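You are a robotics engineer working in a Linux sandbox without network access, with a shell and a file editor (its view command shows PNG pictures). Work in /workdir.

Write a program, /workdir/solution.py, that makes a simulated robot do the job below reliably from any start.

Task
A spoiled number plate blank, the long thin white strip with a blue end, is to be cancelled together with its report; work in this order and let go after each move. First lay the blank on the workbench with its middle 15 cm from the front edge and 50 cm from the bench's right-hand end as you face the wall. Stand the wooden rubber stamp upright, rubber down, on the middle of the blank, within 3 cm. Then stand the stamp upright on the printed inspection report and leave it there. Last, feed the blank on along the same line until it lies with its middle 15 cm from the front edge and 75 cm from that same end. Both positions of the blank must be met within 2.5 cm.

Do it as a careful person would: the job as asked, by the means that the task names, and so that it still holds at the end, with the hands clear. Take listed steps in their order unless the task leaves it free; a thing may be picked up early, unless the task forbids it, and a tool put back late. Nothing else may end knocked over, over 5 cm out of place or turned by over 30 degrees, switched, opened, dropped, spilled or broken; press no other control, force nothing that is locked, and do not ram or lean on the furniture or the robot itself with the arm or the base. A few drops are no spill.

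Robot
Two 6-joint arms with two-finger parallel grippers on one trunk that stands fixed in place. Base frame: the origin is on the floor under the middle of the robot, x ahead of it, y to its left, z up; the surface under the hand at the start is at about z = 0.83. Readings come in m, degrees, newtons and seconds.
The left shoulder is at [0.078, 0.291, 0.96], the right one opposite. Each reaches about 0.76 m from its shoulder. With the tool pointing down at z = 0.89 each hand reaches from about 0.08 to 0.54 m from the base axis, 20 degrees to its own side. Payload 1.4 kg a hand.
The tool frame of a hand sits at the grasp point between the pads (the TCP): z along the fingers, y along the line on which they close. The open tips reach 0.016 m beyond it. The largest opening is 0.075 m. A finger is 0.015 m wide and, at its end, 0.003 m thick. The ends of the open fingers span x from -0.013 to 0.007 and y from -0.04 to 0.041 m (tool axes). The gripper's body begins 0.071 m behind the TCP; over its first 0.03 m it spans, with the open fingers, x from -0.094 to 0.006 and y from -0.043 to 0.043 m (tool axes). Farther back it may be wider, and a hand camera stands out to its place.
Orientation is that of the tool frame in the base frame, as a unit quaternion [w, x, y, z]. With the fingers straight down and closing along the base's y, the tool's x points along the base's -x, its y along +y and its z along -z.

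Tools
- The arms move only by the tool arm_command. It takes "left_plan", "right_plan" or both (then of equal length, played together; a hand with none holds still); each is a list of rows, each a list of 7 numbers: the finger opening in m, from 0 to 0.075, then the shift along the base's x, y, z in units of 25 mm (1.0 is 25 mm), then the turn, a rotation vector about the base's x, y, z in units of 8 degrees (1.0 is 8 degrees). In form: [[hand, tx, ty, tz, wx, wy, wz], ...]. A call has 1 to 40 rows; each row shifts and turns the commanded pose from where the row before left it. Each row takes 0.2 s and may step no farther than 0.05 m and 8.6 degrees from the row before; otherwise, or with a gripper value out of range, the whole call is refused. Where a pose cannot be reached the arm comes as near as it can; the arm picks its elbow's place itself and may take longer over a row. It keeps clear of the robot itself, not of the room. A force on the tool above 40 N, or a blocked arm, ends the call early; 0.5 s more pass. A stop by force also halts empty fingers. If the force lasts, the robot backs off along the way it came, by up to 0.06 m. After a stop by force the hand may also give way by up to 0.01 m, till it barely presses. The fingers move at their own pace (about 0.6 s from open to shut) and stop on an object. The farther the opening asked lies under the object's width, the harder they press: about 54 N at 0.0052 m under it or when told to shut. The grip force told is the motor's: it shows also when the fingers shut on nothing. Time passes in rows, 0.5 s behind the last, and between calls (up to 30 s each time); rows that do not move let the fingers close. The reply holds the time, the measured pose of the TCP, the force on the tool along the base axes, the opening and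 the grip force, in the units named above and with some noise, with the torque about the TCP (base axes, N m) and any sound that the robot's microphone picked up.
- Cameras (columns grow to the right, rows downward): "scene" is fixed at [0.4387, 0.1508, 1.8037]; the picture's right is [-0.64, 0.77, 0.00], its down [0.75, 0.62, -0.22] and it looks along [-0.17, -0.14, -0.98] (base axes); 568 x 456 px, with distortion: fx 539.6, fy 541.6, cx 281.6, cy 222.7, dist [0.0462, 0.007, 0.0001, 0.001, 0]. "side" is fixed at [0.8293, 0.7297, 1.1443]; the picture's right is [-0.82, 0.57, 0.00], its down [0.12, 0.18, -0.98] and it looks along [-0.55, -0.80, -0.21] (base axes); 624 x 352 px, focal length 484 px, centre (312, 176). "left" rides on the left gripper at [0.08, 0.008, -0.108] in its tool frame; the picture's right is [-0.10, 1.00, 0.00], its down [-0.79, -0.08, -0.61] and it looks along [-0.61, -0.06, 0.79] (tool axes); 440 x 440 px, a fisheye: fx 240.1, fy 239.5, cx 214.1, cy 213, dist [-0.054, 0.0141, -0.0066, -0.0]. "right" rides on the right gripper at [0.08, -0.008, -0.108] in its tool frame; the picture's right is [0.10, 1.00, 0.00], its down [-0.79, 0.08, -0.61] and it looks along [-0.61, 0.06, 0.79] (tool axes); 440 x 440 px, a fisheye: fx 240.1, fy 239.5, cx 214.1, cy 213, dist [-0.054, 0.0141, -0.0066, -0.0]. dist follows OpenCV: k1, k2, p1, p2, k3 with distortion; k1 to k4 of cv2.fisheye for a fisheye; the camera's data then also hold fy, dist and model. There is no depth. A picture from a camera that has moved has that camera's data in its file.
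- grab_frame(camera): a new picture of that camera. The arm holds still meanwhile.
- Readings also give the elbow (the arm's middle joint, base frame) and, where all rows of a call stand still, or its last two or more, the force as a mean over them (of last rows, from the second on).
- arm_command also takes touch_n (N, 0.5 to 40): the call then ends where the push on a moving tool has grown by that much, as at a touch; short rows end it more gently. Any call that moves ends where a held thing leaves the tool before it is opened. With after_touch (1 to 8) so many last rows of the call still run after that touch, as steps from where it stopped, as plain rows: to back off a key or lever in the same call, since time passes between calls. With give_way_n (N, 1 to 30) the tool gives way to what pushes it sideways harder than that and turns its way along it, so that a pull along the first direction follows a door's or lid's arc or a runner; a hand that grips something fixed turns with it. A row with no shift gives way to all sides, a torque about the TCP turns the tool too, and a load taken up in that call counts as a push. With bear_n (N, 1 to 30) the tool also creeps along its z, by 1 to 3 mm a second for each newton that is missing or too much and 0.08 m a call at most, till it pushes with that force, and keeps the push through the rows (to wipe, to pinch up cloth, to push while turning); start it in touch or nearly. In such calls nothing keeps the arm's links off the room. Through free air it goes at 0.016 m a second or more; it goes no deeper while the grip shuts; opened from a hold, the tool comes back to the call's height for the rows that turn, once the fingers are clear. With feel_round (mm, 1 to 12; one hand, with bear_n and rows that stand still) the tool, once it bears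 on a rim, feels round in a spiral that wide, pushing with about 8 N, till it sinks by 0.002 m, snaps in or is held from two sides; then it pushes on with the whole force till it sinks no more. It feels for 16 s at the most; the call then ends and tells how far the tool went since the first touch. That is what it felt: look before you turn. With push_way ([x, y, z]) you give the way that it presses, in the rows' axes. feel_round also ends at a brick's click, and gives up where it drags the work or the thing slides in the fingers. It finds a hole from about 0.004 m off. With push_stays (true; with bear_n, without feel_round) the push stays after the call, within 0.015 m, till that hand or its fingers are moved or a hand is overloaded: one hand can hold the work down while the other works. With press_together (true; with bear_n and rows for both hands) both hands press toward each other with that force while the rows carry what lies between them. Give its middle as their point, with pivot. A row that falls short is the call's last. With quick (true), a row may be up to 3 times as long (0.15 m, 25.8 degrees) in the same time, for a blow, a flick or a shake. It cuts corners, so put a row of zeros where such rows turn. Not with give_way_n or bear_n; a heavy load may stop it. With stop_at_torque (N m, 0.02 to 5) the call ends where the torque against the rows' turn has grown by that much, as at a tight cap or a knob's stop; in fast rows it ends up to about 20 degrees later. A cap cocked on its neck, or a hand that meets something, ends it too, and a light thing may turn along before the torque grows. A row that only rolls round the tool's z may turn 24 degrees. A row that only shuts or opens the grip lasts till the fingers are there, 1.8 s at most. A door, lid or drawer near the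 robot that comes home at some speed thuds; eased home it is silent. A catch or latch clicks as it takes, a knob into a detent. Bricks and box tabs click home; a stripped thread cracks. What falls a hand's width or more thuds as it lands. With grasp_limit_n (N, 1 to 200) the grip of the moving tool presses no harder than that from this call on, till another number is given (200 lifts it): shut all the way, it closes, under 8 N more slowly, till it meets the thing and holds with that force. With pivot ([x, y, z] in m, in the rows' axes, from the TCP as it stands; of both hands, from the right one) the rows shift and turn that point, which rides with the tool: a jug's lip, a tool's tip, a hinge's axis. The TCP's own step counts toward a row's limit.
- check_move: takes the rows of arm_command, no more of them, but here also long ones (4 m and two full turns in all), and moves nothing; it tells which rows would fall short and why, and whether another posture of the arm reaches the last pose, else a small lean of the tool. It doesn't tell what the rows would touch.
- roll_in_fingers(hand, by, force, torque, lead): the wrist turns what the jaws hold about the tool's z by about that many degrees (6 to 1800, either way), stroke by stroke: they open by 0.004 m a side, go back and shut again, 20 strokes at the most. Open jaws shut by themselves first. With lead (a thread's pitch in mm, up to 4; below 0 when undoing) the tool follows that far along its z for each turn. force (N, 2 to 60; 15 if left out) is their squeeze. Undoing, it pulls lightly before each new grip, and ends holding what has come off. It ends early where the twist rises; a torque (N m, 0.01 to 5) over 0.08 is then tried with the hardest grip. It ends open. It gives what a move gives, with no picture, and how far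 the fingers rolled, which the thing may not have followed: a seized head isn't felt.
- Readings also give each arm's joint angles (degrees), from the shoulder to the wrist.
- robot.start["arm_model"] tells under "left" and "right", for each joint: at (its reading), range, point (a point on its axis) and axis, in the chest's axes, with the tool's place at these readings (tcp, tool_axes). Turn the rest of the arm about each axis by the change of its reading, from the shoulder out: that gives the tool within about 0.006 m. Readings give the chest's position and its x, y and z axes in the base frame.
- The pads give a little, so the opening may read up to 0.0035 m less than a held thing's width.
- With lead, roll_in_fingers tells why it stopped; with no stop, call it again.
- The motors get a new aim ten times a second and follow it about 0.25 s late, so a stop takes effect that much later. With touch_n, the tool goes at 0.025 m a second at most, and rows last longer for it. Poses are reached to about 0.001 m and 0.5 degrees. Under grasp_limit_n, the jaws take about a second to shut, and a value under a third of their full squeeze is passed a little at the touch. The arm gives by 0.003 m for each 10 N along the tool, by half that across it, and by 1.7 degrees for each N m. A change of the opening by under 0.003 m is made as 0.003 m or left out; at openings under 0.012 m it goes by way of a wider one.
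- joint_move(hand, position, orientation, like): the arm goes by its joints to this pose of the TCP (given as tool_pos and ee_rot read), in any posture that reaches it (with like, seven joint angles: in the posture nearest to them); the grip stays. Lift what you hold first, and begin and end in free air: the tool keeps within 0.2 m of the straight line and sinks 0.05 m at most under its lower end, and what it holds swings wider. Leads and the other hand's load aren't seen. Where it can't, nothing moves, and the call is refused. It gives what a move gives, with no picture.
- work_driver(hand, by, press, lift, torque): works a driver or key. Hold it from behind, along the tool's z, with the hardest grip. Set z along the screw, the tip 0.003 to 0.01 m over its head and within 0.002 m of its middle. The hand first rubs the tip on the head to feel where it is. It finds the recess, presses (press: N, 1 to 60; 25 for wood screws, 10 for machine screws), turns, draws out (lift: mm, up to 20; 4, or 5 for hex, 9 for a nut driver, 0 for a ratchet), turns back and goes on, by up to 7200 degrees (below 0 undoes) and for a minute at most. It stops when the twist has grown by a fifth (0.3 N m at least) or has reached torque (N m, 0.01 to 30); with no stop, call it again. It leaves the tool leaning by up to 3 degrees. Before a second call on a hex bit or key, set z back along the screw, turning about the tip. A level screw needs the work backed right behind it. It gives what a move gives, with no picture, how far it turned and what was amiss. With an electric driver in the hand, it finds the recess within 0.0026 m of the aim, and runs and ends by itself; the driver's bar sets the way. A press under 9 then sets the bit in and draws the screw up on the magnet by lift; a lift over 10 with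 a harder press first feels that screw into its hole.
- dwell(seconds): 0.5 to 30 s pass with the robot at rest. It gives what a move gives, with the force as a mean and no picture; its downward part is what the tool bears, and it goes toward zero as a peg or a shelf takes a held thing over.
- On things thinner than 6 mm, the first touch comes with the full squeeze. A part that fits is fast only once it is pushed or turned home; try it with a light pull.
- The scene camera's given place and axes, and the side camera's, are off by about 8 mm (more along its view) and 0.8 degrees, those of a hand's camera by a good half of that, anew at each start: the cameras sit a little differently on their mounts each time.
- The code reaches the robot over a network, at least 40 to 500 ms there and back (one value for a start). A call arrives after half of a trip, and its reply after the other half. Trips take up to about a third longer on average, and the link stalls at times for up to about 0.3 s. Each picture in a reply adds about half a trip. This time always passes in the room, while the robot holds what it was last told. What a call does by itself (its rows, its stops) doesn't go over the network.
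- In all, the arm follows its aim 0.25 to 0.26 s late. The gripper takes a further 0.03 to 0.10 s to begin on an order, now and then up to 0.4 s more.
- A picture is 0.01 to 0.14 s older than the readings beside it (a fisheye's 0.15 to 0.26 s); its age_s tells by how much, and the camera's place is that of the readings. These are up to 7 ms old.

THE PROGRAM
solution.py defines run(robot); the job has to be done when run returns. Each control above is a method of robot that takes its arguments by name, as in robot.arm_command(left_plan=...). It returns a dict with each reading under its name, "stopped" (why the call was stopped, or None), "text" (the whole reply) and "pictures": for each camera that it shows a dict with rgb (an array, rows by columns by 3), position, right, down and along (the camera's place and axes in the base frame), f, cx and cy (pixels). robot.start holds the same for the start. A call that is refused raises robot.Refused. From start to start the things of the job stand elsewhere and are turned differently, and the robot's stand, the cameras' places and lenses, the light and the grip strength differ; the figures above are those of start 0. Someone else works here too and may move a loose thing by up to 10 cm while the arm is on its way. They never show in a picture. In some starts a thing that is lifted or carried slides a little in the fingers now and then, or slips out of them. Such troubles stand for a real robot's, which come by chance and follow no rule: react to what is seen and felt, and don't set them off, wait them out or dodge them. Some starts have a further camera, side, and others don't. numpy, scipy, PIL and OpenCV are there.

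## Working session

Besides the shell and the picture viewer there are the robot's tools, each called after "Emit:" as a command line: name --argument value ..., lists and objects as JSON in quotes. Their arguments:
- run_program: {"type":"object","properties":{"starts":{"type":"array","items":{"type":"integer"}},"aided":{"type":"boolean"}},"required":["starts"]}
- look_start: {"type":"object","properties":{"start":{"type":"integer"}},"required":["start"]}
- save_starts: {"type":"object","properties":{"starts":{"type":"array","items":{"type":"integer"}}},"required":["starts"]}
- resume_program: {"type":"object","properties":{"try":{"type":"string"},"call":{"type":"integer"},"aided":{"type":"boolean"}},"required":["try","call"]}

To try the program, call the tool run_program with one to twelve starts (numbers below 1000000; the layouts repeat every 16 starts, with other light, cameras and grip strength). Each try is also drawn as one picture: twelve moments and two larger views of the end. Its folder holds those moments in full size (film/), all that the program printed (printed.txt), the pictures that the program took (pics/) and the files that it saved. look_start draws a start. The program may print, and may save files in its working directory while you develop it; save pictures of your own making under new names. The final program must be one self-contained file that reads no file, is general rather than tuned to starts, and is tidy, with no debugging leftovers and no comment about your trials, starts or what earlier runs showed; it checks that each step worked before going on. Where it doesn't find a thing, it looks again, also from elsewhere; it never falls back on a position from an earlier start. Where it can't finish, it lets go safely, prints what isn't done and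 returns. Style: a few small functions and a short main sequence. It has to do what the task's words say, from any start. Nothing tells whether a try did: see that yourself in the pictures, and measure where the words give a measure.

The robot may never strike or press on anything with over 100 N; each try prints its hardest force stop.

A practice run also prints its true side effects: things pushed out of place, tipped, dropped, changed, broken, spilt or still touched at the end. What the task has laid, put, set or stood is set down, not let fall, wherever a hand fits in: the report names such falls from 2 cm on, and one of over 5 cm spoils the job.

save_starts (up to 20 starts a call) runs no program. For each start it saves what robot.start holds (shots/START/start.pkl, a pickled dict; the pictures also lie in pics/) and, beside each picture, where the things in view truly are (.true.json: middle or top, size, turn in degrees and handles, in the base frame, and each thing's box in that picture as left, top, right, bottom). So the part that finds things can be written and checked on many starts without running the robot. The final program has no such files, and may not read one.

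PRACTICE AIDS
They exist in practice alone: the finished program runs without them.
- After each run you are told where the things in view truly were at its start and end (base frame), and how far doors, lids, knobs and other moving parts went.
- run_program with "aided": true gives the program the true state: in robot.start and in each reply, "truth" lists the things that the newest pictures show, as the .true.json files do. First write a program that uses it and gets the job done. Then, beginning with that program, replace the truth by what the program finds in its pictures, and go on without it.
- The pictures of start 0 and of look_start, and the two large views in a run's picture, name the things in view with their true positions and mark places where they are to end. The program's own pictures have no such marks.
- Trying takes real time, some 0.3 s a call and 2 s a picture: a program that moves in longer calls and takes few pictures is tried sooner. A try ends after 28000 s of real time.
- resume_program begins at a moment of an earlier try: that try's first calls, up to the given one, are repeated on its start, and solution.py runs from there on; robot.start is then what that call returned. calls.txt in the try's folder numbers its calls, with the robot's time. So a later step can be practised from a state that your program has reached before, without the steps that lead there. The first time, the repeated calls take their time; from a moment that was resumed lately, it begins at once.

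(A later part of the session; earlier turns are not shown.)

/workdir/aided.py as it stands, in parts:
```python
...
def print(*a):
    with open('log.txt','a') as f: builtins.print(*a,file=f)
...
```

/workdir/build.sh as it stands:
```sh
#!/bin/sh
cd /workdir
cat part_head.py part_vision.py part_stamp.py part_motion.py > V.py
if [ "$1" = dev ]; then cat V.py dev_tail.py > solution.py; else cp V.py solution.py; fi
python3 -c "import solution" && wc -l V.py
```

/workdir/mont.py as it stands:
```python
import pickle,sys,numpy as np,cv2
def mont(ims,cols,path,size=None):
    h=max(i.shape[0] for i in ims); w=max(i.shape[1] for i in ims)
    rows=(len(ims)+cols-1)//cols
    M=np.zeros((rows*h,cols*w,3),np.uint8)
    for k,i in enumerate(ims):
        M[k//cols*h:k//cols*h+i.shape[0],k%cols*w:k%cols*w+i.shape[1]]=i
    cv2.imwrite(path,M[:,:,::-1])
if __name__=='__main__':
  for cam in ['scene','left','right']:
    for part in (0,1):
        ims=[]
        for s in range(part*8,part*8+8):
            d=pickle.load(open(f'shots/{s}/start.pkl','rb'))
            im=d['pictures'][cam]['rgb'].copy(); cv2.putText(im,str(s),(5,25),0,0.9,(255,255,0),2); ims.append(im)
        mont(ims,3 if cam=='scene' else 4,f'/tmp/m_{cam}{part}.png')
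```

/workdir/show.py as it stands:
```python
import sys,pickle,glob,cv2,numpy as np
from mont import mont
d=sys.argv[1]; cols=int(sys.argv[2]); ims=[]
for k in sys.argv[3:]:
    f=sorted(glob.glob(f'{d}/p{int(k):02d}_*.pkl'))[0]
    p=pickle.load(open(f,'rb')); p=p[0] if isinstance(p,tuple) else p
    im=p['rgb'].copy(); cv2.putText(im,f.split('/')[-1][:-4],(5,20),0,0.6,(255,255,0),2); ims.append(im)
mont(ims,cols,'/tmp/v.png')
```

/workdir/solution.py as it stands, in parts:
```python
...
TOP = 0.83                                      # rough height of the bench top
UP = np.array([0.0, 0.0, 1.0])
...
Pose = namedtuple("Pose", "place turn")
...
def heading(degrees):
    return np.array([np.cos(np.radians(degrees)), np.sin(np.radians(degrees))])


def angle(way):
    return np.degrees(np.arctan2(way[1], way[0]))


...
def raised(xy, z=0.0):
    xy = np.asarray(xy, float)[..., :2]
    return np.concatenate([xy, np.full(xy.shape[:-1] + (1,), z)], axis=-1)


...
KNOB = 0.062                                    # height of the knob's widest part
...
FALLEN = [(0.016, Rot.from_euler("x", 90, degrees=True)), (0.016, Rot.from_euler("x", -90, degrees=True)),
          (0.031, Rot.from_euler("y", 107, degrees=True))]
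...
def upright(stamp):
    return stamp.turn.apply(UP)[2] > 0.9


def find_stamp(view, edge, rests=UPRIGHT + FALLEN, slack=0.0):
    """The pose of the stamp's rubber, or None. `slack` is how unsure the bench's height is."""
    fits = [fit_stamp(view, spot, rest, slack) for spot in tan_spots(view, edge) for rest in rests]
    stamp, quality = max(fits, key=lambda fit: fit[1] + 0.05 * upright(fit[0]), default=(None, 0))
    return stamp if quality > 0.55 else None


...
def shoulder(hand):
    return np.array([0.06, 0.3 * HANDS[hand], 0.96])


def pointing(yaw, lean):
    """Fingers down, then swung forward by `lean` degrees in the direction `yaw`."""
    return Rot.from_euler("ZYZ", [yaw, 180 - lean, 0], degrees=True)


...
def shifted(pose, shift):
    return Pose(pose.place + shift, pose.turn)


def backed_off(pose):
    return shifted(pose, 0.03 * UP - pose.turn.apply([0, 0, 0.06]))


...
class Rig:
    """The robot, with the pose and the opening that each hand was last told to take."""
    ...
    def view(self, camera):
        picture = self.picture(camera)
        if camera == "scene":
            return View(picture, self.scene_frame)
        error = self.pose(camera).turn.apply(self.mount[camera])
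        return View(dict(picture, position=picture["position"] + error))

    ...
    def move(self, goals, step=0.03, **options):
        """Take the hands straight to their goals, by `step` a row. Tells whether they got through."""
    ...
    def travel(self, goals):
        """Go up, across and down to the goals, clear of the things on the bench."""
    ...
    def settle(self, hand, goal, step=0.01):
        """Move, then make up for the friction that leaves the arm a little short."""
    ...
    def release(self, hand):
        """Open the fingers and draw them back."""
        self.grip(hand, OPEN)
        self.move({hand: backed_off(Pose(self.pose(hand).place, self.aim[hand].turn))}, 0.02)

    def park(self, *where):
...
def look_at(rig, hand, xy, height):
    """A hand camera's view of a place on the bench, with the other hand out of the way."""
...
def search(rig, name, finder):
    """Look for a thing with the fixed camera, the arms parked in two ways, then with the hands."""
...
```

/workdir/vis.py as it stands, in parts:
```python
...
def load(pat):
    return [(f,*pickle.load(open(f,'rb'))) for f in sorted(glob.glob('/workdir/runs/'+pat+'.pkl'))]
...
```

Emit:
run_program --starts '[48,49,50,51,54,57,59,63]' --aided true

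```text
start 48: the program ran to its end; ended at 220 s after 162 calls; force stops 0; side effects: none; picture: runs/014_start48/film.png
truly, at the start (base frame, m): plate blank middle [0.378, -0.01, 0.831], turned -90.0 degrees; workbench top top [0.655, 0.1, 0.83], turned -90.0 degrees; rubber stamp middle [0.384, 0.311, 0.869], turned -90.0 degrees; report sheet middle [0.68, -0.12, 0.83], its own corners [[0.572, -0.267, 0.83], [0.782, -0.27, 0.831], [0.788, 0.026, 0.831], [0.578, 0.03, 0.83]], 100% lying open; workbench drawer lock middle [0.332, 0.172, 0.69], turned to 90.0 degrees (shut 0.0, open 90.0); pen middle [0.595, 0.15, 0.834], turned -85.0 degrees; workbench right drawer middle [0.51, -0.125, 0.654], slid to 0.0 (shut 0.0, open 0.44); car key middle [0.646, -0.333, 0.837], turned -10.0 degrees; computer power key middle [0.642, -0.445, 0.989], slid to -0.0 (shut 0.0, open 0.004)
truly, at the end (base frame, m): plate blank middle [0.445, 0.048, 0.831], turned -91.0 degrees; workbench top top [0.655, 0.1, 0.83], turned -90.0 degrees; rubber stamp middle [0.672, -0.114, 0.869], turned -147.0 degrees; report sheet middle [0.681, -0.119, 0.83], its own corners [[0.573, -0.265, 0.83], [0.783, -0.27, 0.831], [0.79, 0.026, 0.831], [0.58, 0.031, 0.83]], 100% lying open; computer power key middle [0.642, -0.445, 0.989], slid to -0.0 (shut 0.0, open 0.004); socket middle [0.62, -0.57, 0.849], turned -90.0 degrees; socket middle [0.62, -0.63, 0.849], turned -70.0 degrees
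truly, parts that move: workbench drawer lock turns from 0 (shut) to 90 (open) degrees: 90 at the start, 90 to 90 on the way, 90 at the end; workbench right drawer slides from 0 (shut) to 440 (open) mm: 0 at the start, 0 to 0 on the way, 0 at the end; computer power key slides from 0 (shut) to 4 (open) mm: -0 at the start, -0 to -0 on the way, -0 at the end; sanitiser pump slides from 0 (shut) to 13 (open) mm: -0 at the start, -0 to -0 on the way, -0 at the end; workbench left drawer slides from 0 (shut) to 440 (open) mm: 0 at the start, 0 to 0 on the way, 0 at the end; workbench right door turns from 0 (shut) to 105 (open) degrees: 0 at the start, 0 to 0 on the way, 0 at the end
Done.

start 49: the program ran to its end; ended at 250 s after 173 calls; force stops 0; side effects: none; picture: runs/014_start49/film.png
truly, at the start (base frame, m): plate blank middle [0.528, -0.04, 0.831], turned -90.0 degrees; workbench top top [0.705, 0.15, 0.83], turned -90.0 degrees; rubber stamp middle [0.522, 0.398, 0.869], turned -90.0 degrees; report sheet middle [0.73, -0.07, 0.83], its own corners [[0.622, -0.217, 0.83], [0.832, -0.22, 0.831], [0.838, 0.077, 0.831], [0.628, 0.08, 0.83]], 100% lying open; workbench drawer lock middle [0.382, 0.222, 0.69], turned to 90.0 degrees (shut 0.0, open 90.0); pen middle [0.645, 0.2, 0.834], turned -85.0 degrees
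truly, at the end (base frame, m): plate blank middle [0.497, 0.104, 0.831], turned -90.0 degrees; workbench top top [0.705, 0.15, 0.83], turned -90.0 degrees; rubber stamp middle [0.695, -0.081, 0.869], turned -143.0 degrees; report sheet middle [0.728, -0.071, 0.83], its own corners [[0.62, -0.217, 0.83], [0.83, -0.222, 0.831], [0.837, 0.075, 0.831], [0.627, 0.079, 0.83]], 100% lying open; knee pad middle [0.17, 0.825, 0.855]; computer power key middle [0.692, -0.395, 0.989], slid to -0.0 (shut 0.0, open 0.004); socket middle [0.67, -0.52, 0.849], turned -90.0 degrees; socket middle [0.67, -0.58, 0.849], turned -70.0 degrees
truly, parts that move: workbench drawer lock turns from 0 (shut) to 90 (open) degrees: 90 at the start, 90 to 90 on the way, 90 at the end; computer power key slides from 0 (shut) to 4 (open) mm: -0 at the start, -0 to -0 on the way, -0 at the end; workbench right drawer slides from 0 (shut) to 440 (open) mm: 0 at the start, 0 to 0 on the way, 0 at the end; sanitiser pump slides from 0 (shut) to 13 (open) mm: -0 at the start, -0 to -0 on the way, -0 at the end; remote power key slides from 0 (shut) to 4 (open) mm: -0 at the start, -0 to -0 on the way, -0 at the end
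Done.

start 50: the program ran to its end; ended at 207 s after 170 calls; force stops 0; side effects: none; picture: runs/014_start50/film.png
truly, at the start (base frame, m): plate blank middle [0.391, -0.062, 0.831], turned -90.0 degrees; workbench top top [0.605, 0.1, 0.83], turned -90.0 degrees; rubber stamp middle [0.457, 0.275, 0.869], turned -90.0 degrees; report sheet middle [0.63, -0.12, 0.83], its own corners [[0.522, -0.267, 0.83], [0.732, -0.27, 0.831], [0.738, 0.026, 0.831], [0.528, 0.03, 0.83]], 100% lying open; pen middle [0.545, 0.15, 0.834], turned -85.0 degrees; diagnostic adapter middle [0.64, 0.17, 0.855], turned -82.0 degrees; workbench right drawer middle [0.46, -0.125, 0.654], slid to 0.0 (shut 0.0, open 0.44); car key middle [0.596, -0.333, 0.837], turned -10.0 degrees; computer power key middle [0.592, -0.445, 0.989], slid to -0.0 (shut 0.0, open 0.004); adapter dock middle [0.67, 0.33, 0.846], turned -90.0 degrees
truly, at the end (base frame, m): plate blank middle [0.392, 0.045, 0.831], turned -90.0 degrees; workbench top top [0.605, 0.1, 0.83], turned -90.0 degrees; rubber stamp middle [0.625, -0.119, 0.869], turned -148.0 degrees; report sheet middle [0.63, -0.12, 0.83], its own corners [[0.523, -0.267, 0.83], [0.733, -0.27, 0.831], [0.738, 0.027, 0.831], [0.528, 0.03, 0.83]], 100% lying open; computer power key middle [0.592, -0.445, 0.989], slid to -0.0 (shut 0.0, open 0.004); socket middle [0.57, -0.57, 0.849], turned -90.0 degrees; tread gauge middle [0.564, 0.61, 0.836], turned -60.0 degrees; socket middle [0.57, -0.63, 0.849], turned -70.0 degrees; car key middle [0.596, -0.333, 0.837], turned -10.0 degrees; socket middle [0.63, -0.57, 0.849], turned -50.0 degrees; socket middle [0.63, -0.63, 0.849], turned -30.0 degrees; small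 computer middle [0.7, -0.445, 0.99], turned -90.0 degrees; remote control middle [0.67, 0.47, 0.838], turned -90.0 degrees
truly, parts that move: workbench right drawer slides from 0 (shut) to 440 (open) mm: 0 at the start, 0 to 0 on the way, 0 at the end; computer power key slides from 0 (shut) to 4 (open) mm: -0 at the start, -0 to -0 on the way, -0 at the end; workbench left drawer slides from 0 (shut) to 440 (open) mm: 0 at the start, 0 to 0 on the way, 0 at the end; sanitiser pump slides from 0 (shut) to 13 (open) mm: -0 at the start, -0 to -0 on the way, -0 at the end; remote power key slides from 0 (shut) to 4 (open) mm: -0 at the start, -0 to -0 on the way, -0 at the end
Done.

start 51: the program ran to its end; ended at 176 s after 148 calls; force stops 0; side effects: none; picture: runs/014_start51/film.png
truly, at the start (base frame, m): plate blank middle [0.472, -0.074, 0.831], turned -90.0 degrees; workbench top top [0.655, 0.15, 0.83], turned -90.0 degrees; rubber stamp middle [0.511, 0.258, 0.869], turned -90.0 degrees; report sheet middle [0.68, -0.07, 0.83], its own corners [[0.572, -0.217, 0.83], [0.782, -0.22, 0.831], [0.788, 0.076, 0.831], [0.578, 0.08, 0.83]], 100% lying open; workbench drawer lock middle [0.332, 0.222, 0.69], turned to 90.0 degrees (shut 0.0, open 90.0); pen middle [0.595, 0.2, 0.834], turned -85.0 degrees; car key middle [0.646, -0.283, 0.837], turned -10.0 degrees; workbench right drawer middle [0.51, -0.075, 0.654], slid to 0.0 (shut 0.0, open 0.44); computer power key middle [0.642, -0.395, 0.989], slid to -0.0 (shut 0.0, open 0.004); diagnostic adapter middle [0.69, 0.22, 0.855], turned -82.0 degrees
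truly, at the end (base frame, m): plate blank middle [0.442, 0.106, 0.831], turned -90.0 degrees; workbench top top [0.655, 0.15, 0.83], turned -90.0 degrees; rubber stamp middle [0.677, -0.071, 0.869], turned -143.0 degrees; report sheet middle [0.68, -0.07, 0.83], its own corners [[0.573, -0.217, 0.83], [0.783, -0.22, 0.831], [0.788, 0.077, 0.831], [0.578, 0.08, 0.83]], 100% lying open; computer power key middle [0.642, -0.395, 0.989], slid to -0.0 (shut 0.0, open 0.004); socket middle [0.62, -0.52, 0.849], turned -90.0 degrees; socket middle [0.62, -0.58, 0.849], turned -70.0 degrees; socket middle [0.68, -0.52, 0.849], turned -50.0 degrees
truly, parts that move: workbench drawer lock turns from 0 (shut) to 90 (open) degrees: 90 at the start, 90 to 90 on the way, 90 at the end; workbench right drawer slides from 0 (shut) to 440 (open) mm: 0 at the start, 0 to 0 on the way, 0 at the end; computer power key slides from 0 (shut) to 4 (open) mm: -0 at the start, -0 to -0 on the way, -0 at the end; sanitiser pump slides from 0 (shut) to 13 (open) mm: -0 at the start, -0 to -0 on the way, -0 at the end; workbench left drawer slides from 0 (shut) to 440 (open) mm: 0 at the start, 0 to 0 on the way, 0 at the end; remote power key slides from 0 (shut) to 4 (open) mm: -0 at the start, -0 to -0 on the way, -0 at the end
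Done.

start 54: the program ran to its end; ended at 99 s after 71 calls; force stops 0; side effects: stamp tipped; picture: runs/014_start54/film.png
truly, at the start (base frame, m): plate blank middle [0.546, -0.118, 0.831], turned -90.0 degrees; workbench top top [0.705, 0.1, 0.83], turned -90.0 degrees; rubber stamp middle [0.603, 0.258, 0.869], turned -90.0 degrees; report sheet middle [0.73, -0.12, 0.83], its own corners [[0.622, -0.267, 0.83], [0.832, -0.27, 0.831], [0.838, 0.026, 0.831], [0.628, 0.03, 0.83]], 100% lying open; workbench drawer lock middle [0.382, 0.172, 0.69], turned to 90.0 degrees (shut 0.0, open 90.0); pen middle [0.645, 0.15, 0.834], turned -85.0 degrees; workbench right drawer middle [0.56, -0.125, 0.654], slid to 0.0 (shut 0.0, open 0.44)
truly, at the end (base frame, m): plate blank middle [0.493, -0.198, 0.831], turned -90.0 degrees; workbench top top [0.705, 0.1, 0.83], turned -90.0 degrees; rubber stamp middle [0.52, 0.246, 0.846], turned -69.0 degrees; report sheet middle [0.73, -0.12, 0.83], its own corners [[0.622, -0.267, 0.83], [0.832, -0.27, 0.831], [0.838, 0.026, 0.831], [0.628, 0.03, 0.83]], 100% lying open; computer power key middle [0.692, -0.445, 0.989], slid to -0.0 (shut 0.0, open 0.004)
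truly, parts that move: workbench drawer lock turns from 0 (shut) to 90 (open) degrees: 90 at the start, 90 to 90 on the way, 90 at the end; workbench right drawer slides from 0 (shut) to 440 (open) mm: 0 at the start, 0 to 0 on the way, 0 at the end; computer power key slides from 0 (shut) to 4 (open) mm: -0 at the start, -0 to -0 on the way, -0 at the end; sanitiser pump slides from 0 (shut) to 13 (open) mm: -0 at the start, -0 to -0 on the way, -0 at the end; remote power key slides from 0 (shut) to 4 (open) mm: -0 at the start, -0 to -0 on the way, -0 at the end; workbench left drawer slides from 0 (shut) to 440 (open) mm: 0 at the start, 0 to 0 on the way, 0 at the end
Stopped because the stamp has fallen over. Not done: stamp the blank, stamp the report, feed the blank on.

start 57: the program ran to its end; ended at 150 s after 93 calls; force stops 0; side effects: stamp tipped; rubber stamp was let fall 4 cm into its place; picture: runs/014_start57/film.png
truly, at the start (base frame, m): plate blank middle [0.402, 0.103, 0.831], turned -90.0 degrees; workbench top top [0.655, 0.15, 0.83], turned -90.0 degrees; rubber stamp middle [0.619, 0.409, 0.869], turned -90.0 degrees; report sheet middle [0.68, -0.07, 0.83], its own corners [[0.572, -0.217, 0.83], [0.782, -0.22, 0.831], [0.788, 0.076, 0.831], [0.578, 0.08, 0.83]], 100% lying open; workbench drawer lock middle [0.332, 0.222, 0.69], turned to 90.0 degrees (shut 0.0, open 90.0); pen middle [0.595, 0.2, 0.834], turned -85.0 degrees; workbench right drawer middle [0.51, -0.075, 0.654], slid to 0.0 (shut 0.0, open 0.44); diagnostic adapter middle [0.69, 0.22, 0.855], turned -82.0 degrees
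truly, at the end (base frame, m): plate blank middle [0.446, -0.147, 0.831], turned -89.0 degrees; workbench top top [0.655, 0.15, 0.83], turned -90.0 degrees; rubber stamp middle [0.404, 0.371, 0.846], turned -104.0 degrees; report sheet middle [0.68, -0.07, 0.83], its own corners [[0.572, -0.217, 0.83], [0.782, -0.22, 0.831], [0.788, 0.076, 0.831], [0.578, 0.08, 0.83]], 100% lying open; computer power key middle [0.642, -0.395, 0.989], slid to -0.0 (shut 0.0, open 0.004); socket middle [0.62, -0.52, 0.849], turned -90.0 degrees; socket middle [0.62, -0.58, 0.849], turned -70.0 degrees; knee pad middle [0.12, 0.825, 0.855]; tread gauge middle [0.614, 0.66, 0.836], turned -60.0 degrees
truly, parts that move: workbench drawer lock turns from 0 (shut) to 90 (open) degrees: 90 at the start, 90 to 90 on the way, 90 at the end; workbench right drawer slides from 0 (shut) to 440 (open) mm: 0 at the start, 0 to 0 on the way, 0 at the end; computer power key slides from 0 (shut) to 4 (open) mm: -0 at the start, -0 to -0 on the way, -0 at the end; workbench left drawer slides from 0 (shut) to 440 (open) mm: 0 at the start, 0 to 0 on the way, 0 at the end; remote power key slides from 0 (shut) to 4 (open) mm: -0 at the start, -0 to -0 on the way, -0 at the end; sanitiser pump slides from 0 (shut) to 13 (open) mm: -0 at the start, -0 to -0 on the way, -0 at the end
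Stopped because the stamp has fallen over. Not done: stamp the blank, stamp the report, feed the blank on.

start 59: the program ran to its end; ended at 128 s after 112 calls; force stops 0; side effects: stamp tipped; rubber stamp was let fall 4 cm into its place; picture: runs/014_start59/film.png
truly, at the start (base frame, m): plate blank middle [0.369, -0.077, 0.831], turned -90.0 degrees; workbench top top [0.655, 0.1, 0.83], turned -90.0 degrees; rubber stamp middle [0.638, 0.259, 0.869], turned -90.0 degrees; report sheet middle [0.68, -0.12, 0.83], its own corners [[0.572, -0.267, 0.83], [0.782, -0.27, 0.831], [0.788, 0.026, 0.831], [0.578, 0.03, 0.83]], 100% lying open; workbench drawer lock middle [0.332, 0.172, 0.69], turned to 90.0 degrees (shut 0.0, open 90.0); pen middle [0.595, 0.15, 0.834], turned -85.0 degrees; workbench right drawer middle [0.51, -0.125, 0.654], slid to 0.0 (shut 0.0, open 0.44); diagnostic adapter middle [0.69, 0.17, 0.855], turned -82.0 degrees; car key middle [0.646, -0.333, 0.837], turned -10.0 degrees; computer power key middle [0.642, -0.445, 0.989], slid to -0.0 (shut 0.0, open 0.004)
truly, at the end (base frame, m): plate blank middle [0.448, -0.191, 0.831], turned -90.0 degrees; workbench top top [0.655, 0.1, 0.83], turned -90.0 degrees; rubber stamp middle [0.474, 0.245, 0.846], turned -92.0 degrees; report sheet middle [0.68, -0.12, 0.83], its own corners [[0.572, -0.267, 0.83], [0.782, -0.27, 0.831], [0.788, 0.026, 0.831], [0.578, 0.03, 0.83]], 100% lying open; computer power key middle [0.642, -0.445, 0.989], slid to -0.0 (shut 0.0, open 0.004); socket middle [0.62, -0.57, 0.849], turned -90.0 degrees; socket middle [0.62, -0.63, 0.849], turned -70.0 degrees; car key middle [0.646, -0.333, 0.837], turned -10.0 degrees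; socket middle [0.68, -0.57, 0.849], turned -50.0 degrees
truly, parts that move: workbench drawer lock turns from 0 (shut) to 90 (open) degrees: 90 at the start, 90 to 90 on the way, 90 at the end; workbench right drawer slides from 0 (shut) to 440 (open) mm: 0 at the start, 0 to 0 on the way, 0 at the end; computer power key slides from 0 (shut) to 4 (open) mm: -0 at the start, -0 to -0 on the way, -0 at the end; workbench left drawer slides from 0 (shut) to 440 (open) mm: 0 at the start, 0 to 0 on the way, 0 at the end; workbench right door turns from 0 (shut) to 105 (open) degrees: 0 at the start, 0 to 0 on the way, 0 at the end; sanitiser pump slides from 0 (shut) to 13 (open) mm: -0 at the start, -0 to -0 on the way, -0 at the end; remote power key slides from 0 (shut) to 4 (open) mm: -0 at the start, -0 to -0 on the way, -0 at the end
Stopped because the stamp has fallen over. Not done: stamp the blank, stamp the report, feed the blank on.

start 63: the program ran to its end; ended at 178 s after 121 calls; force stops 0; side effects: none; picture: runs/014_start63/film.png
truly, at the start (base frame, m): plate blank middle [0.472, -0.108, 0.831], turned -90.0 degrees; workbench top top [0.705, 0.1, 0.83], turned -90.0 degrees; rubber stamp middle [0.638, 0.297, 0.869], turned -90.0 degrees; report sheet middle [0.73, -0.12, 0.83], its own corners [[0.622, -0.267, 0.83], [0.832, -0.27, 0.831], [0.838, 0.026, 0.831], [0.628, 0.03, 0.83]], 100% lying open; workbench drawer lock middle [0.382, 0.172, 0.69], turned to 90.0 degrees (shut 0.0, open 90.0); pen middle [0.645, 0.15, 0.834], turned -85.0 degrees; workbench right drawer middle [0.56, -0.125, 0.654], slid to 0.0 (shut 0.0, open 0.44)
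truly, at the end (base frame, m): plate blank middle [0.497, 0.046, 0.831], turned -90.0 degrees; workbench top top [0.705, 0.1, 0.83], turned -90.0 degrees; rubber stamp middle [0.698, -0.133, 0.869], turned -137.0 degrees; report sheet middle [0.73, -0.12, 0.83], its own corners [[0.623, -0.267, 0.83], [0.833, -0.27, 0.831], [0.838, 0.027, 0.831], [0.628, 0.03, 0.83]], 100% lying open; knee pad middle [0.17, 0.775, 0.855]; computer power key middle [0.692, -0.445, 0.989], slid to -0.0 (shut 0.0, open 0.004); spanner middle [0.102, 0.603, 0.644], turned -2.0 degrees; socket middle [0.67, -0.57, 0.849], turned -90.0 degrees
truly, parts that move: workbench drawer lock turns from 0 (shut) to 90 (open) degrees: 90 at the start, 90 to 90 on the way, 90 at the end; workbench right drawer slides from 0 (shut) to 440 (open) mm: 0 at the start, 0 to 0 on the way, 0 at the end; computer power key slides from 0 (shut) to 4 (open) mm: -0 at the start, -0 to -0 on the way, -0 at the end; sanitiser pump slides from 0 (shut) to 13 (open) mm: -0 at the start, -0 to -0 on the way, -0 at the end; workbench left drawer slides from 0 (shut) to 440 (open) mm: 0 at the start, 0 to 0 on the way, 0 at the end; remote power key slides from 0 (shut) to 4 (open) mm: -0 at the start, -0 to -0 on the way, -0 at the end
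Done.
```

```bash
cd /workdir && for s in 54 57 59; do echo == $s; grep -B7 -A4 "DROP" runs/014_start$s/log.txt | grep -v "^fit\|PIC" | cut -c1-135; done; grep -h -B2 DROP runs/014_start{48,49,50,51,63}/log.txt | grep "DROP\|TRUE" | cut -c1-100
```

```text
== 54
      TRUE rubber stamp [0.597, 0.252, 0.869] -90.0 2
    l 88.1 [0.6002 0.255  0.893 ] err [ -3.  -1. -16.] 1.6 F [0.5, 0.7, -2.8] w 0.0302 
      TRUE rubber stamp [0.598, 0.252, 0.879] -90.0 2
    l 89.2 [0.6028 0.2556 0.9061] err [ -4.  -0. -19.] 2.1 F [-1.1, 0.8, -4.8] w 0.0302 
      TRUE rubber stamp [0.599, 0.251, 0.885] -90.0 2
    l 90.2 [0.6042 0.2553 0.9109] err [ -5.  -0. -18.] 2.1 F [-0.6, 0.8, -3.1] w 0.0302 
      TRUE rubber stamp [0.52, 0.246, 0.846] -69.0 89
  !! DROP left 2 9 [0.5397 0.2378 0.8915] None
    l 93.2 [0.5397 0.2378 0.8915] err [-0.  0. -1.] 0.1 F [5.3, 0.1, 0.1] w 0.0749 
    l 95.0 [0.4922 0.2442 0.9569] err [1. 1. 5.] 0.9 F [2.7, -0.4, -1.6] w 0.0749 
carry_stamp -> None 
    l 97.5 [0.27 0.48 1.03] err [-4. -1.  6.] 0.9 F [-4.0, -4.1, -4.4] w 0.0749 
== 57
      TRUE rubber stamp [0.621, 0.406, 0.898] -90.0 1
    l 135.4 [0.6293 0.4116 0.9193] err [-4. -3. -7.] 0.6 F [-9.6, -1.3, -1.9] w 0.0289 
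    l 136.6 [0.6287 0.412  0.9134] err [-2. -3. -1.] 0.2 F [4.1, 0.7, 0.4] w 0.0289 
      TRUE rubber stamp [0.618, 0.405, 0.887] -90.0 1
    l 137.8 [0.6271 0.4123 0.9074] err [-4. -4. -6.] 0.8 F [4.2, 1.0, 0.7] w 0.0289 
    l 139.0 [0.6283 0.4128 0.9098] err [-5. -4. -8.] 0.9 F [-5.3, -0.8, -1.8] w 0.0289 
      TRUE rubber stamp [0.404, 0.371, 0.846] -104.0 89
  !! DROP left 12 13 [0.4379 0.3761 0.9013] None
    l 144.5 [0.4379 0.3761 0.9013] err [-1.  0. -0.] 0.3 F [3.4, 0.8, -0.1] w 0.0749 
    l 146.4 [0.4    0.3691 0.9772] err [-2. -0. -5.] 0.3 F [0.5, -0.4, -2.8] w 0.0749 
carry_stamp -> None 
    l 148.4 [0.27 0.48 1.03] err [-3. -1.  1.] 1.3 F [-0.8, -2.3, -2.6] w 0.0749 
== 59
take_knob -> [0.6426 0.2578 0.8962] 
      TRUE rubber stamp [0.63, 0.258, 0.871] -90.0 2
    l 119.0 [0.6423 0.2578 0.9098] err [ -5.   0. -15.] 1.8 F [-1.6, -1.4, -4.9] w 0.0296 
      TRUE rubber stamp [0.635, 0.258, 0.885] -90.0 2
    l 120.0 [0.6466 0.2577 0.9222] err [ -5.  -1. -14.] 1.6 F [3.6, -1.7, -2.9] w 0.0296 
      TRUE rubber stamp [0.474, 0.245, 0.846] -92.0 89
  !! DROP left 8 14 [0.4874 0.2344 0.9102] None
    l 123.7 [0.4874 0.2344 0.9102] err [-1.  0. -1.] 0.3 F [2.7, -0.6, 0.3] w 0.0745 
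    l 125.3 [0.4422 0.2415 0.9797] err [-2.  0. -4.] 0.3 F [-1.7, 1.1, -3.5] w 0.0745 
carry_stamp -> None 
    l 127.5 [0.27 0.48 1.03] err [-3. -3.  2.] 1.1 F [-2.1, -2.9, -3.8] w 0.0745 
      TRUE rubber stamp [0.383, 0.206, 0.869] -112.0 0
  !! DROP left 4 32 [0.3834 0.2054 0.8875] None
      TRUE rubber stamp [0.492, -0.097, 0.87] -137.0 0
  !! DROP left 30 35 [ 0.4926 -0.1169  0.911 ] None
      TRUE rubber stamp [0.653, -0.096, 0.869] -143.0 0
  !! DROP right 12 14 [ 0.6912 -0.0822  0.9069] None
      TRUE rubber stamp [0.389, -0.044, 0.87] -143.0 0
  !! DROP left 21 31 [ 0.3908 -0.1024  0.9184] None
      TRUE rubber stamp [0.376, -0.199, 0.87] -148.0 0
  !! DROP right 10 11 [ 0.3868 -0.2001  0.9038] None
      TRUE rubber stamp [0.439, -0.124, 0.87] -140.0 0
  !! DROP left 23 25 [ 0.4411 -0.1403  0.9053] None
```

```bash
cd /workdir && grep -B8 -A6 "left the tool" runs/010_start18/log.txt | cut -c1-190 | head -40; grep -l "left the tool" runs/*/log.txt runs/*/printed.txt
```

```text
choose_lean -> 44 
    r 112.2 [ 0.3552 -0.2123  0.97  ] err [1. 1. 3.] 0.5 F [1.9, -0.6, 3.3] w 0.0748 
    r 113.0 [ 0.3552 -0.2123  0.9652] err [-1.  1.  2.] 0.8 F [2.6, 0.8, 1.7] w 0.0748 
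  PIC 25 right
find_stamp -> Pose([ 0.4003 -0.1973 -0.0031],[38.  0.  0.]) 
    r 115.9 [ 0.4003 -0.1973  0.8889] err [1. 2. 6.] 0.3 F [-0.2, -0.8, 1.9] w 0.0748 
    r 116.8 [ 0.3996 -0.1988  0.8844] err [0. 3. 5.] 0.2 F [1.6, 0.3, 1.1] w 0.0748 
    r 121.9 [ 0.4003 -0.1973  0.9089] err [-4. -0. -9.] 1.1 F [0.2, -0.2, -2.9] w 0.0286 
    r 124.1 [ 0.4037 -0.1972  0.9163] err [-1.  1. -5.] 0.4 F [-0.2, 0.4, 0.0] w 0.0 stopped in row 1 (right hand): the held thing left the tool; the commanded pose is now the measured one
    r 127.8 [ 0.3637 -0.2073  0.9849] err [-1. -1. -3.] 0.3 F [-0.3, -1.5, -2.2] w 0.0751 
carry_stamp -> None 
    l 130.8 [0.27 0.48 1.03] err [ 1. -0. -6.] 0.3 F [-0.4, -1.0, -1.4] w 0.0751 
    r 130.8 [ 0.27 -0.48  1.03] err [-2.  0.  2.] 0.4 F [-1.1, 2.3, -3.1] w 0.0751 
  PIC 26 scene
locate -> Rect([ 0.6369 -0.1248],89.4) 
runs/010_start18/log.txt
runs/004_start6/printed.txt
runs/011_start21/printed.txt
```

```bash
cd /workdir && tail -4 runs/014_start54/calls.txt; tail -2 runs/014_start57/calls.txt; tail -2 runs/014_start59/calls.txt; grep -h "^find_stamp" runs/014_start5[479]/log.txt | grep "0.846" | cut -c1-120; python3 - <<'EOF'
import pickle,numpy as np
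d=pickle.load(open('/workdir/shots/0/start.pkl','rb')); print([j['range'] for j in d['arm_model']['left']['joints']] if 'joints' in d['arm_model']['left'] else d['arm_model']['left'])
EOF
cat > right_tail.py <<'EOF'

def right_stamp(rig, edge, hand, stamp, force=2):
    stamp = find_stamp(look_at(rig, hand, stamp.place[:2], 0.24), edge, FALLEN, slack=0.005)
    for look in range(2):
        handle = stamp.turn.apply(UP)
        knob = stamp.place + KNOB * handle + TOP * UP
        way = heading(angle(handle))
        outward = heading(angle(knob - shoulder(hand)))
        turn = pointing(angle(way * np.sign(way @ outward)), 30)
        grasp = Pose(knob - turn.apply([-0.002, 0, 0.003]), turn)
        if look == 0:
            rig.travel({hand: backed_off(grasp)})
            stamp = find_stamp(rig.view(hand), edge, FALLEN, slack=0.012)
    rig.settle(hand, grasp)
    rig.view(hand)
    rig.opening[hand] = 0.0
    rig.move({hand: rig.aim[hand]}, grasp_limit_n=force)
    rig.view(hand)
    for swing in np.radians([35, 55, 75, 95, 110]):
        rig.settle(hand, shifted(grasp, raised(way * 0.066 * (np.cos(swing) - 0.97), 0.066 * np.sin(swing) - 0.016)))
        rig.view(hand)
    rig.release(hand)
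    rig.park()
    rig.view('scene')
def _run(robot):
    rig = Rig(robot)
    edge = search(rig, "front", front_edge)
    stamp = search(rig, "stamp", lambda view: find_stamp(view, edge))
    right_stamp(rig, edge, 'left', stamp)
EOF
./build.sh dev && cat right_tail.py >> solution.py
```

```text
68 95.0 s arm_command
69 97.5 s arm_command
70 97.8 s grab_frame
71 98.4 s grab_frame
92 148.9 s grab_frame
93 149.7 s grab_frame
111 127.6 s grab_frame
112 127.8 s grab_frame
find_stamp -> Pose([0.5694 0.2662 0.016 ],[110.   0. -90.]) [0.52, 0.246, 0.846]
find_stamp -> Pose([0.4448 0.3579 0.016 ],[ 77.   0. -90.]) [0.404, 0.371, 0.846]
find_stamp -> Pose([0.4937 0.2353 0.016 ],[ 88.   0. -90.]) [0.474, 0.245, 0.846]
{'at': [27.46, 9.33, 0.0, 91.1, 79.85, 89.78, 27.36], 'range': [[-148.0, 173.0], [-88.0, 118.0], [0.0, 0.0], [2.0, 175.0], [-88.0, 88.0], [2.0, 178.0], [-118.0, 118.0]], 'point': [[0.06, 0.3, -0.0409], [0.0777, 0.2908, 0.0], [0.0777, 0.2908, 0.0], [0.1157, 0.271, 0.2605], [0.3392, 0.1549, 0.2751], [0.3739, 0.1369, 0.2009], [0.3386, 0.155, 0.1658]], 'axis': [[0.0, 0.0, -1.0], [0.4611, 0.8873, 0.0], [0.0, 0.0, 0.0], [0.4611, 0.8873, 0.0], [0.4611, 0.8873, 0.0], [0.8873, -0.4611, -0.005], [0.0062, 0.0011, 1.0]], 'slides': [False, False, False, False, False, False, False], 'tcp': [0.2938, 0.155, 0.0351], 'tool_axes': [[-1.0, 0.0018, 0.0062], [0.0018, 1.0, -0.0011], [-0.0062, -0.0011, -1.0]]}
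751 V.py
```

Emit:
resume_program --try "014_start54" --call 71 --aided true

```text
start 54: the program ran to its end; ended at 145 s after 39 calls; force stops 0; side effects: stamp tipped; picture: runs/015_start54/film.png
truly, at the start (base frame, m): plate blank middle [0.546, -0.118, 0.831], turned -90.0 degrees; workbench top top [0.705, 0.1, 0.83], turned -90.0 degrees; rubber stamp middle [0.603, 0.258, 0.869], turned -90.0 degrees; report sheet middle [0.73, -0.12, 0.83], its own corners [[0.622, -0.267, 0.83], [0.832, -0.27, 0.831], [0.838, 0.026, 0.831], [0.628, 0.03, 0.83]], 100% lying open; workbench drawer lock middle [0.382, 0.172, 0.69], turned to 90.0 degrees (shut 0.0, open 90.0); pen middle [0.645, 0.15, 0.834], turned -85.0 degrees; workbench right drawer middle [0.56, -0.125, 0.654], slid to 0.0 (shut 0.0, open 0.44)
truly, at the end (base frame, m): plate blank middle [0.493, -0.198, 0.831], turned -90.0 degrees; workbench top top [0.705, 0.1, 0.83], turned -90.0 degrees; rubber stamp middle [0.521, 0.305, 0.846], turned -69.0 degrees; report sheet middle [0.73, -0.12, 0.83], its own corners [[0.622, -0.267, 0.83], [0.832, -0.27, 0.831], [0.838, 0.026, 0.831], [0.628, 0.03, 0.83]], 100% lying open
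truly, parts that move: workbench drawer lock turns from 0 (shut) to 90 (open) degrees: 90 at the start, 90 to 90 on the way, 90 at the end; workbench right drawer slides from 0 (shut) to 440 (open) mm: 0 at the start, 0 to 0 on the way, 0 at the end; computer power key slides from 0 (shut) to 4 (open) mm: -0 at the start, -0 to -0 on the way, -0 at the end; sanitiser pump slides from 0 (shut) to 13 (open) mm: -0 at the start, -0 to -0 on the way, -0 at the end; remote power key slides from 0 (shut) to 4 (open) mm: -0 at the start, -0 to -0 on the way, -0 at the end; workbench left drawer slides from 0 (shut) to 440 (open) mm: 0 at the start, 0 to 0 on the way, 0 at the end
```

```bash
cd /workdir && cut -c1-130 runs/015_start54/log.txt | grep -v "^fit" | tail -52 | awk '!/^    r/' | head -48; python3 show.py runs/015_start54 4 4 5 6 7 9 11 2>&1 | tail -1
```

```text
  PIC 0 left
mount_error -> [-0.0015  0.0025 -0.0025] 
  PIC 1 right
mount_error -> [ 0.0075 -0.0075 -0.005 ] 
  PIC 2 scene
  PIC 3 scene
find_stamp -> Pose([0.5696 0.2692 0.016 ],[110.  -0. -90.]) [0.52, 0.246, 0.846]
    l 104.6 [0.507  0.273  1.0059] err [-0. -1.  1.] 0.7 F [-4.5, 1.3, -3.2] w 0.0749 
  PIC 4 left
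find_stamp -> Pose([0.5464 0.2571 0.0129],[114.   0. -90.]) [0.52, 0.246, 0.846]
    l 106.8 [0.4594 0.2183 0.97  ] err [ 4.  0. -4.] 1.1 F [6.8, -2.0, 1.1] w 0.0749 
    l 107.9 [0.4594 0.2183 0.9265] err [4. 0. 5.] 1.0 F [1.9, -0.1, 2.2] w 0.0749 
  PIC 5 left
find_stamp -> Pose([0.5471 0.2621 0.0141],[-66.   0.  90.]) [0.52, 0.246, 0.846]
      TRUE rubber stamp [0.521, 0.305, 0.846] -69.0 89
    l 111.1 [0.4873 0.2359 0.8457] err [6. 0. 5.] 1.0 F [-0.4, -1.5, 1.7] w 0.0749 
    l 112.1 [0.4822 0.2357 0.8418] err [4. 1. 0.] 0.4 F [4.6, -0.9, -0.2] w 0.0749 
    l 113.2 [0.483  0.2351 0.8446] err [ 3.  2. -3.] 0.4 F [-0.3, -0.1, -1.4] w 0.0749 
    l 114.2 [0.484  0.2345 0.8477] err [ 2.  2. -5.] 0.2 F [-3.4, 1.1, -1.8] w 0.0749 
    l 115.2 [0.485  0.2343 0.8499] err [ 2.  2. -5.] 0.1 F [-1.8, -0.4, -1.0] w 0.0749 
  PIC 6 left
    l 120.9 [0.485  0.2343 0.8499] err [ 2.  1. -3.] 0.3 F [-3.0, 0.8, -0.6] w 0.0 
  PIC 7 left
    l 122.8 [0.4965 0.2399 0.8675] err [ 1.  1. -4.] 0.2 F [4.1, -2.5, -0.7] w 0.0 
    l 123.8 [0.4958 0.239  0.871 ] err [ 1.  2. -8.] 0.5 F [-0.9, -0.4, -2.6] w 0.0 
    l 124.9 [0.4959 0.2383 0.8744] err [ 0.  2. -9.] 0.6 F [0.2, -0.4, -2.5] w 0.0 
  PIC 8 left
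    l 126.4 [0.5113 0.2464 0.8837] err [ 3. -0.  3.] 1.0 F [-6.1, 1.6, -1.1] w 0.0 
    l 127.4 [0.5091 0.2468 0.8814] err [ 5. -1.  5.] 1.1 F [0.2, -1.7, 1.9] w 0.0 
    l 128.4 [0.5065 0.2472 0.879 ] err [ 4. -0.  2.] 0.6 F [4.7, -2.2, 1.7] w 0.0 
  PIC 9 left
    l 130.2 [0.5303 0.2548 0.8934] err [3. 1. 2.] 0.8 F [-7.5, 1.5, -1.6] w 0.0 
    l 131.2 [0.5278 0.2543 0.8917] err [6. 1. 4.] 0.9 F [1.9, -1.0, 1.6] w 0.0 
    l 132.9 [0.525  0.2541 0.8899] err [ 4.  0. -1.] 0.3 F [1.8, -0.7, 1.9] w 0.0 
    l 133.8 [0.5259 0.2545 0.8935] err [ 2.  1. -5.] 0.2 F [-2.5, 0.6, -1.8] w 0.0 
    l 134.8 [0.5279 0.2539 0.8973] err [ 1.  1. -5.] 0.2 F [-3.1, 0.3, -1.5] w 0.0 
  PIC 10 left
    l 136.6 [0.5512 0.264  0.8954] err [ 2. -0.  1.] 0.6 F [-4.2, 0.4, 0.1] w 0.0 
  PIC 11 left
    l 138.1 [0.5666 0.2707 0.8917] err [ 2. -2.  1.] 0.6 F [-6.6, 0.6, -2.1] w 0.0 
  PIC 12 left
    l 139.9 [0.5666 0.2707 0.8917] err [ 2. -2.  1.] 0.6 F [-11.0, 1.3, -0.8] w 0.0749 
    l 141.6 [0.541  0.2569 0.9746] err [  2.   1. -12.] 1.2 F [6.4, -0.4, -1.6] w 0.0749 
    l 144.2 [0.27 0.48 1.03] err [-2.  2. -7.] 0.4 F [1.3, -2.2, -3.2] w 0.0749 
  PIC 13 scene
```

View /tmp/v.png

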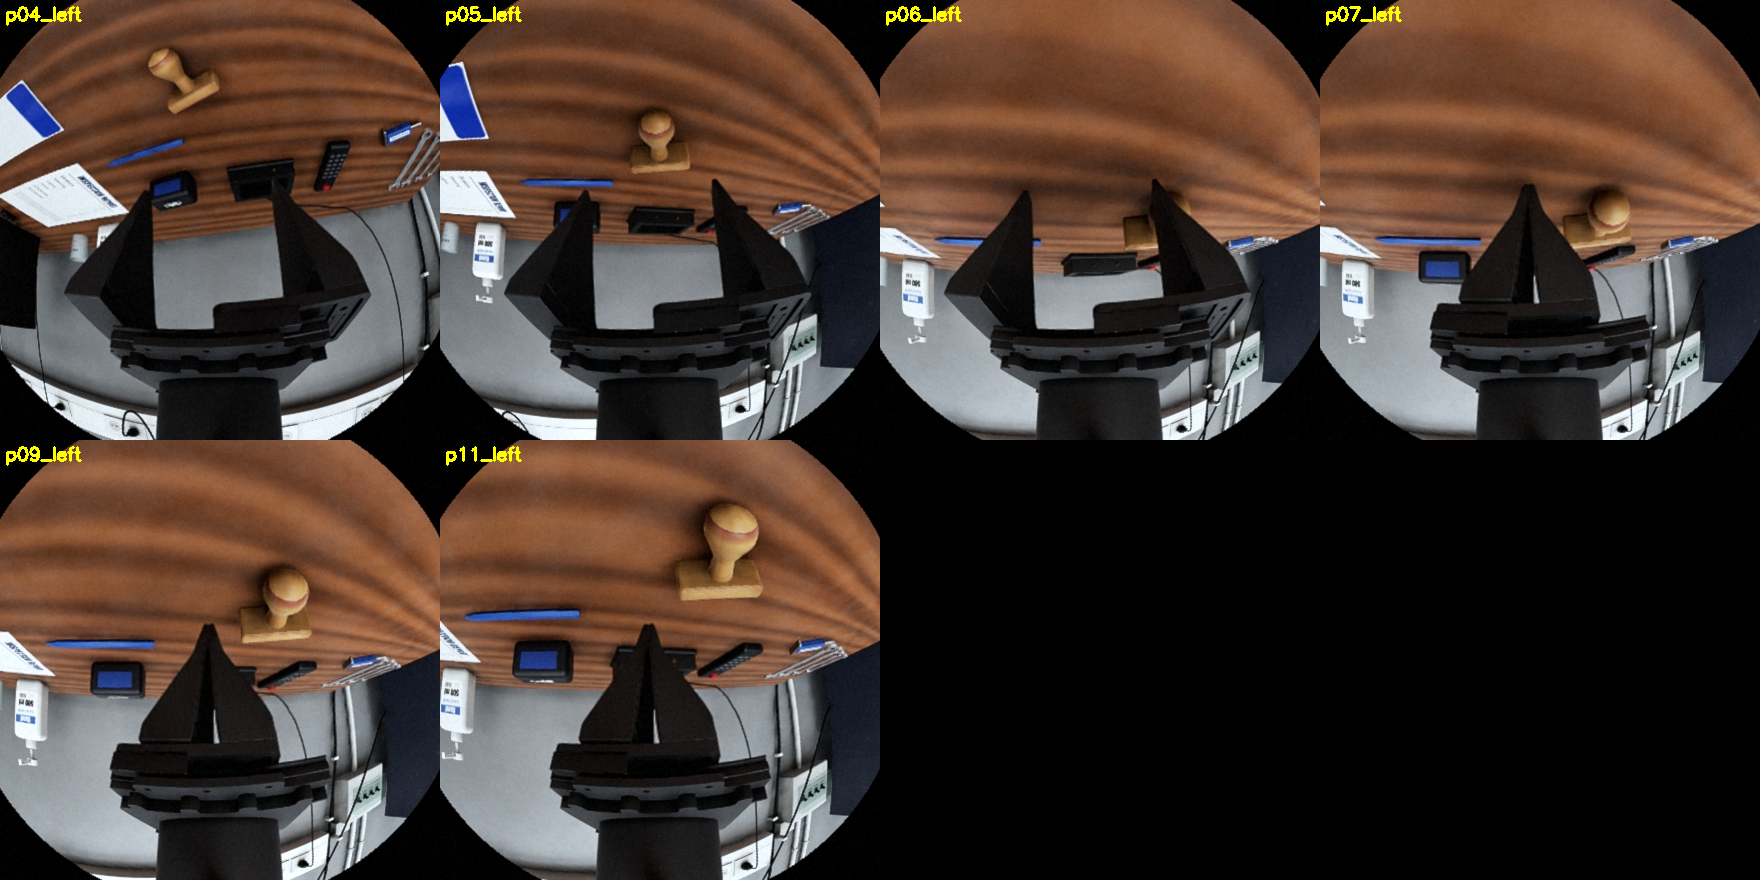

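```bash
cd /workdir && python3 - <<'EOF'
s=open('right_tail.py').read()
s=s.replace("""    rig.view(hand)
    for swing""","""    if rig.reply[hand + '_grip_width'] < 0.01:
        return rig.release(hand)
    rig.view(hand)
    for swing""").replace("""    rig.settle(hand, grasp)
    rig.view(hand)
""","""    rig.settle(hand, grasp)
""").replace("""    stamp = search(rig, "stamp", lambda view: find_stamp(view, edge))
    right_stamp(rig, edge, 'left', stamp)
""","""    for k in range(2):
        stamp = search(rig, "stamp", lambda view: find_stamp(view, edge))
        if upright(stamp): break
        right_stamp(rig, edge, 'left', stamp)
""")
open('right_tail.py','w').write(s)
EOF
./build.sh dev && cat right_tail.py >> solution.py
```

```text
751 V.py
```

Emit:
resume_program --try "014_start59" --call 112 --aided true

```text
start 59: the program ran to its end; ended at 193 s after 66 calls; force stops 0; side effects: stamp tipped; rubber stamp was let fall 3 cm into its place; picture: runs/016_start59/film.png
truly, at the start (base frame, m): plate blank middle [0.369, -0.077, 0.831], turned -90.0 degrees; workbench top top [0.655, 0.1, 0.83], turned -90.0 degrees; rubber stamp middle [0.638, 0.259, 0.869], turned -90.0 degrees; report sheet middle [0.68, -0.12, 0.83], its own corners [[0.572, -0.267, 0.83], [0.782, -0.27, 0.831], [0.788, 0.026, 0.831], [0.578, 0.03, 0.83]], 100% lying open; workbench drawer lock middle [0.332, 0.172, 0.69], turned to 90.0 degrees (shut 0.0, open 90.0); pen middle [0.595, 0.15, 0.834], turned -85.0 degrees; workbench right drawer middle [0.51, -0.125, 0.654], slid to 0.0 (shut 0.0, open 0.44); diagnostic adapter middle [0.69, 0.17, 0.855], turned -82.0 degrees; car key middle [0.646, -0.333, 0.837], turned -10.0 degrees; computer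 power key middle [0.642, -0.445, 0.989], slid to -0.0 (shut 0.0, open 0.004)
truly, at the end (base frame, m): plate blank middle [0.448, -0.191, 0.831], turned -90.0 degrees; workbench top top [0.655, 0.1, 0.83], turned -90.0 degrees; rubber stamp middle [0.632, 0.265, 0.846], turned -59.0 degrees; report sheet middle [0.68, -0.12, 0.83], its own corners [[0.572, -0.267, 0.83], [0.782, -0.27, 0.831], [0.788, 0.026, 0.831], [0.578, 0.03, 0.83]], 100% lying open; computer power key middle [0.642, -0.445, 0.989], slid to -0.0 (shut 0.0, open 0.004); socket middle [0.62, -0.57, 0.849], turned -90.0 degrees; tread gauge middle [0.614, 0.61, 0.836], turned -60.0 degrees; socket middle [0.62, -0.63, 0.849], turned -70.0 degrees; car key middle [0.646, -0.333, 0.837], turned -10.0 degrees
truly, parts that move: workbench drawer lock turns from 0 (shut) to 90 (open) degrees: 90 at the start, 90 to 90 on the way, 90 at the end; workbench right drawer slides from 0 (shut) to 440 (open) mm: 0 at the start, 0 to 0 on the way, 0 at the end; computer power key slides from 0 (shut) to 4 (open) mm: -0 at the start, -0 to -0 on the way, -0 at the end; workbench left drawer slides from 0 (shut) to 440 (open) mm: 0 at the start, 0 to 0 on the way, 0 at the end; workbench right door turns from 0 (shut) to 105 (open) degrees: 0 at the start, 0 to 0 on the way, 0 at the end; sanitiser pump slides from 0 (shut) to 13 (open) mm: -0 at the start, -0 to -0 on the way, -0 at the end; remote power key slides from 0 (shut) to 4 (open) mm: -0 at the start, -0 to -0 on the way, -0 at the end
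```

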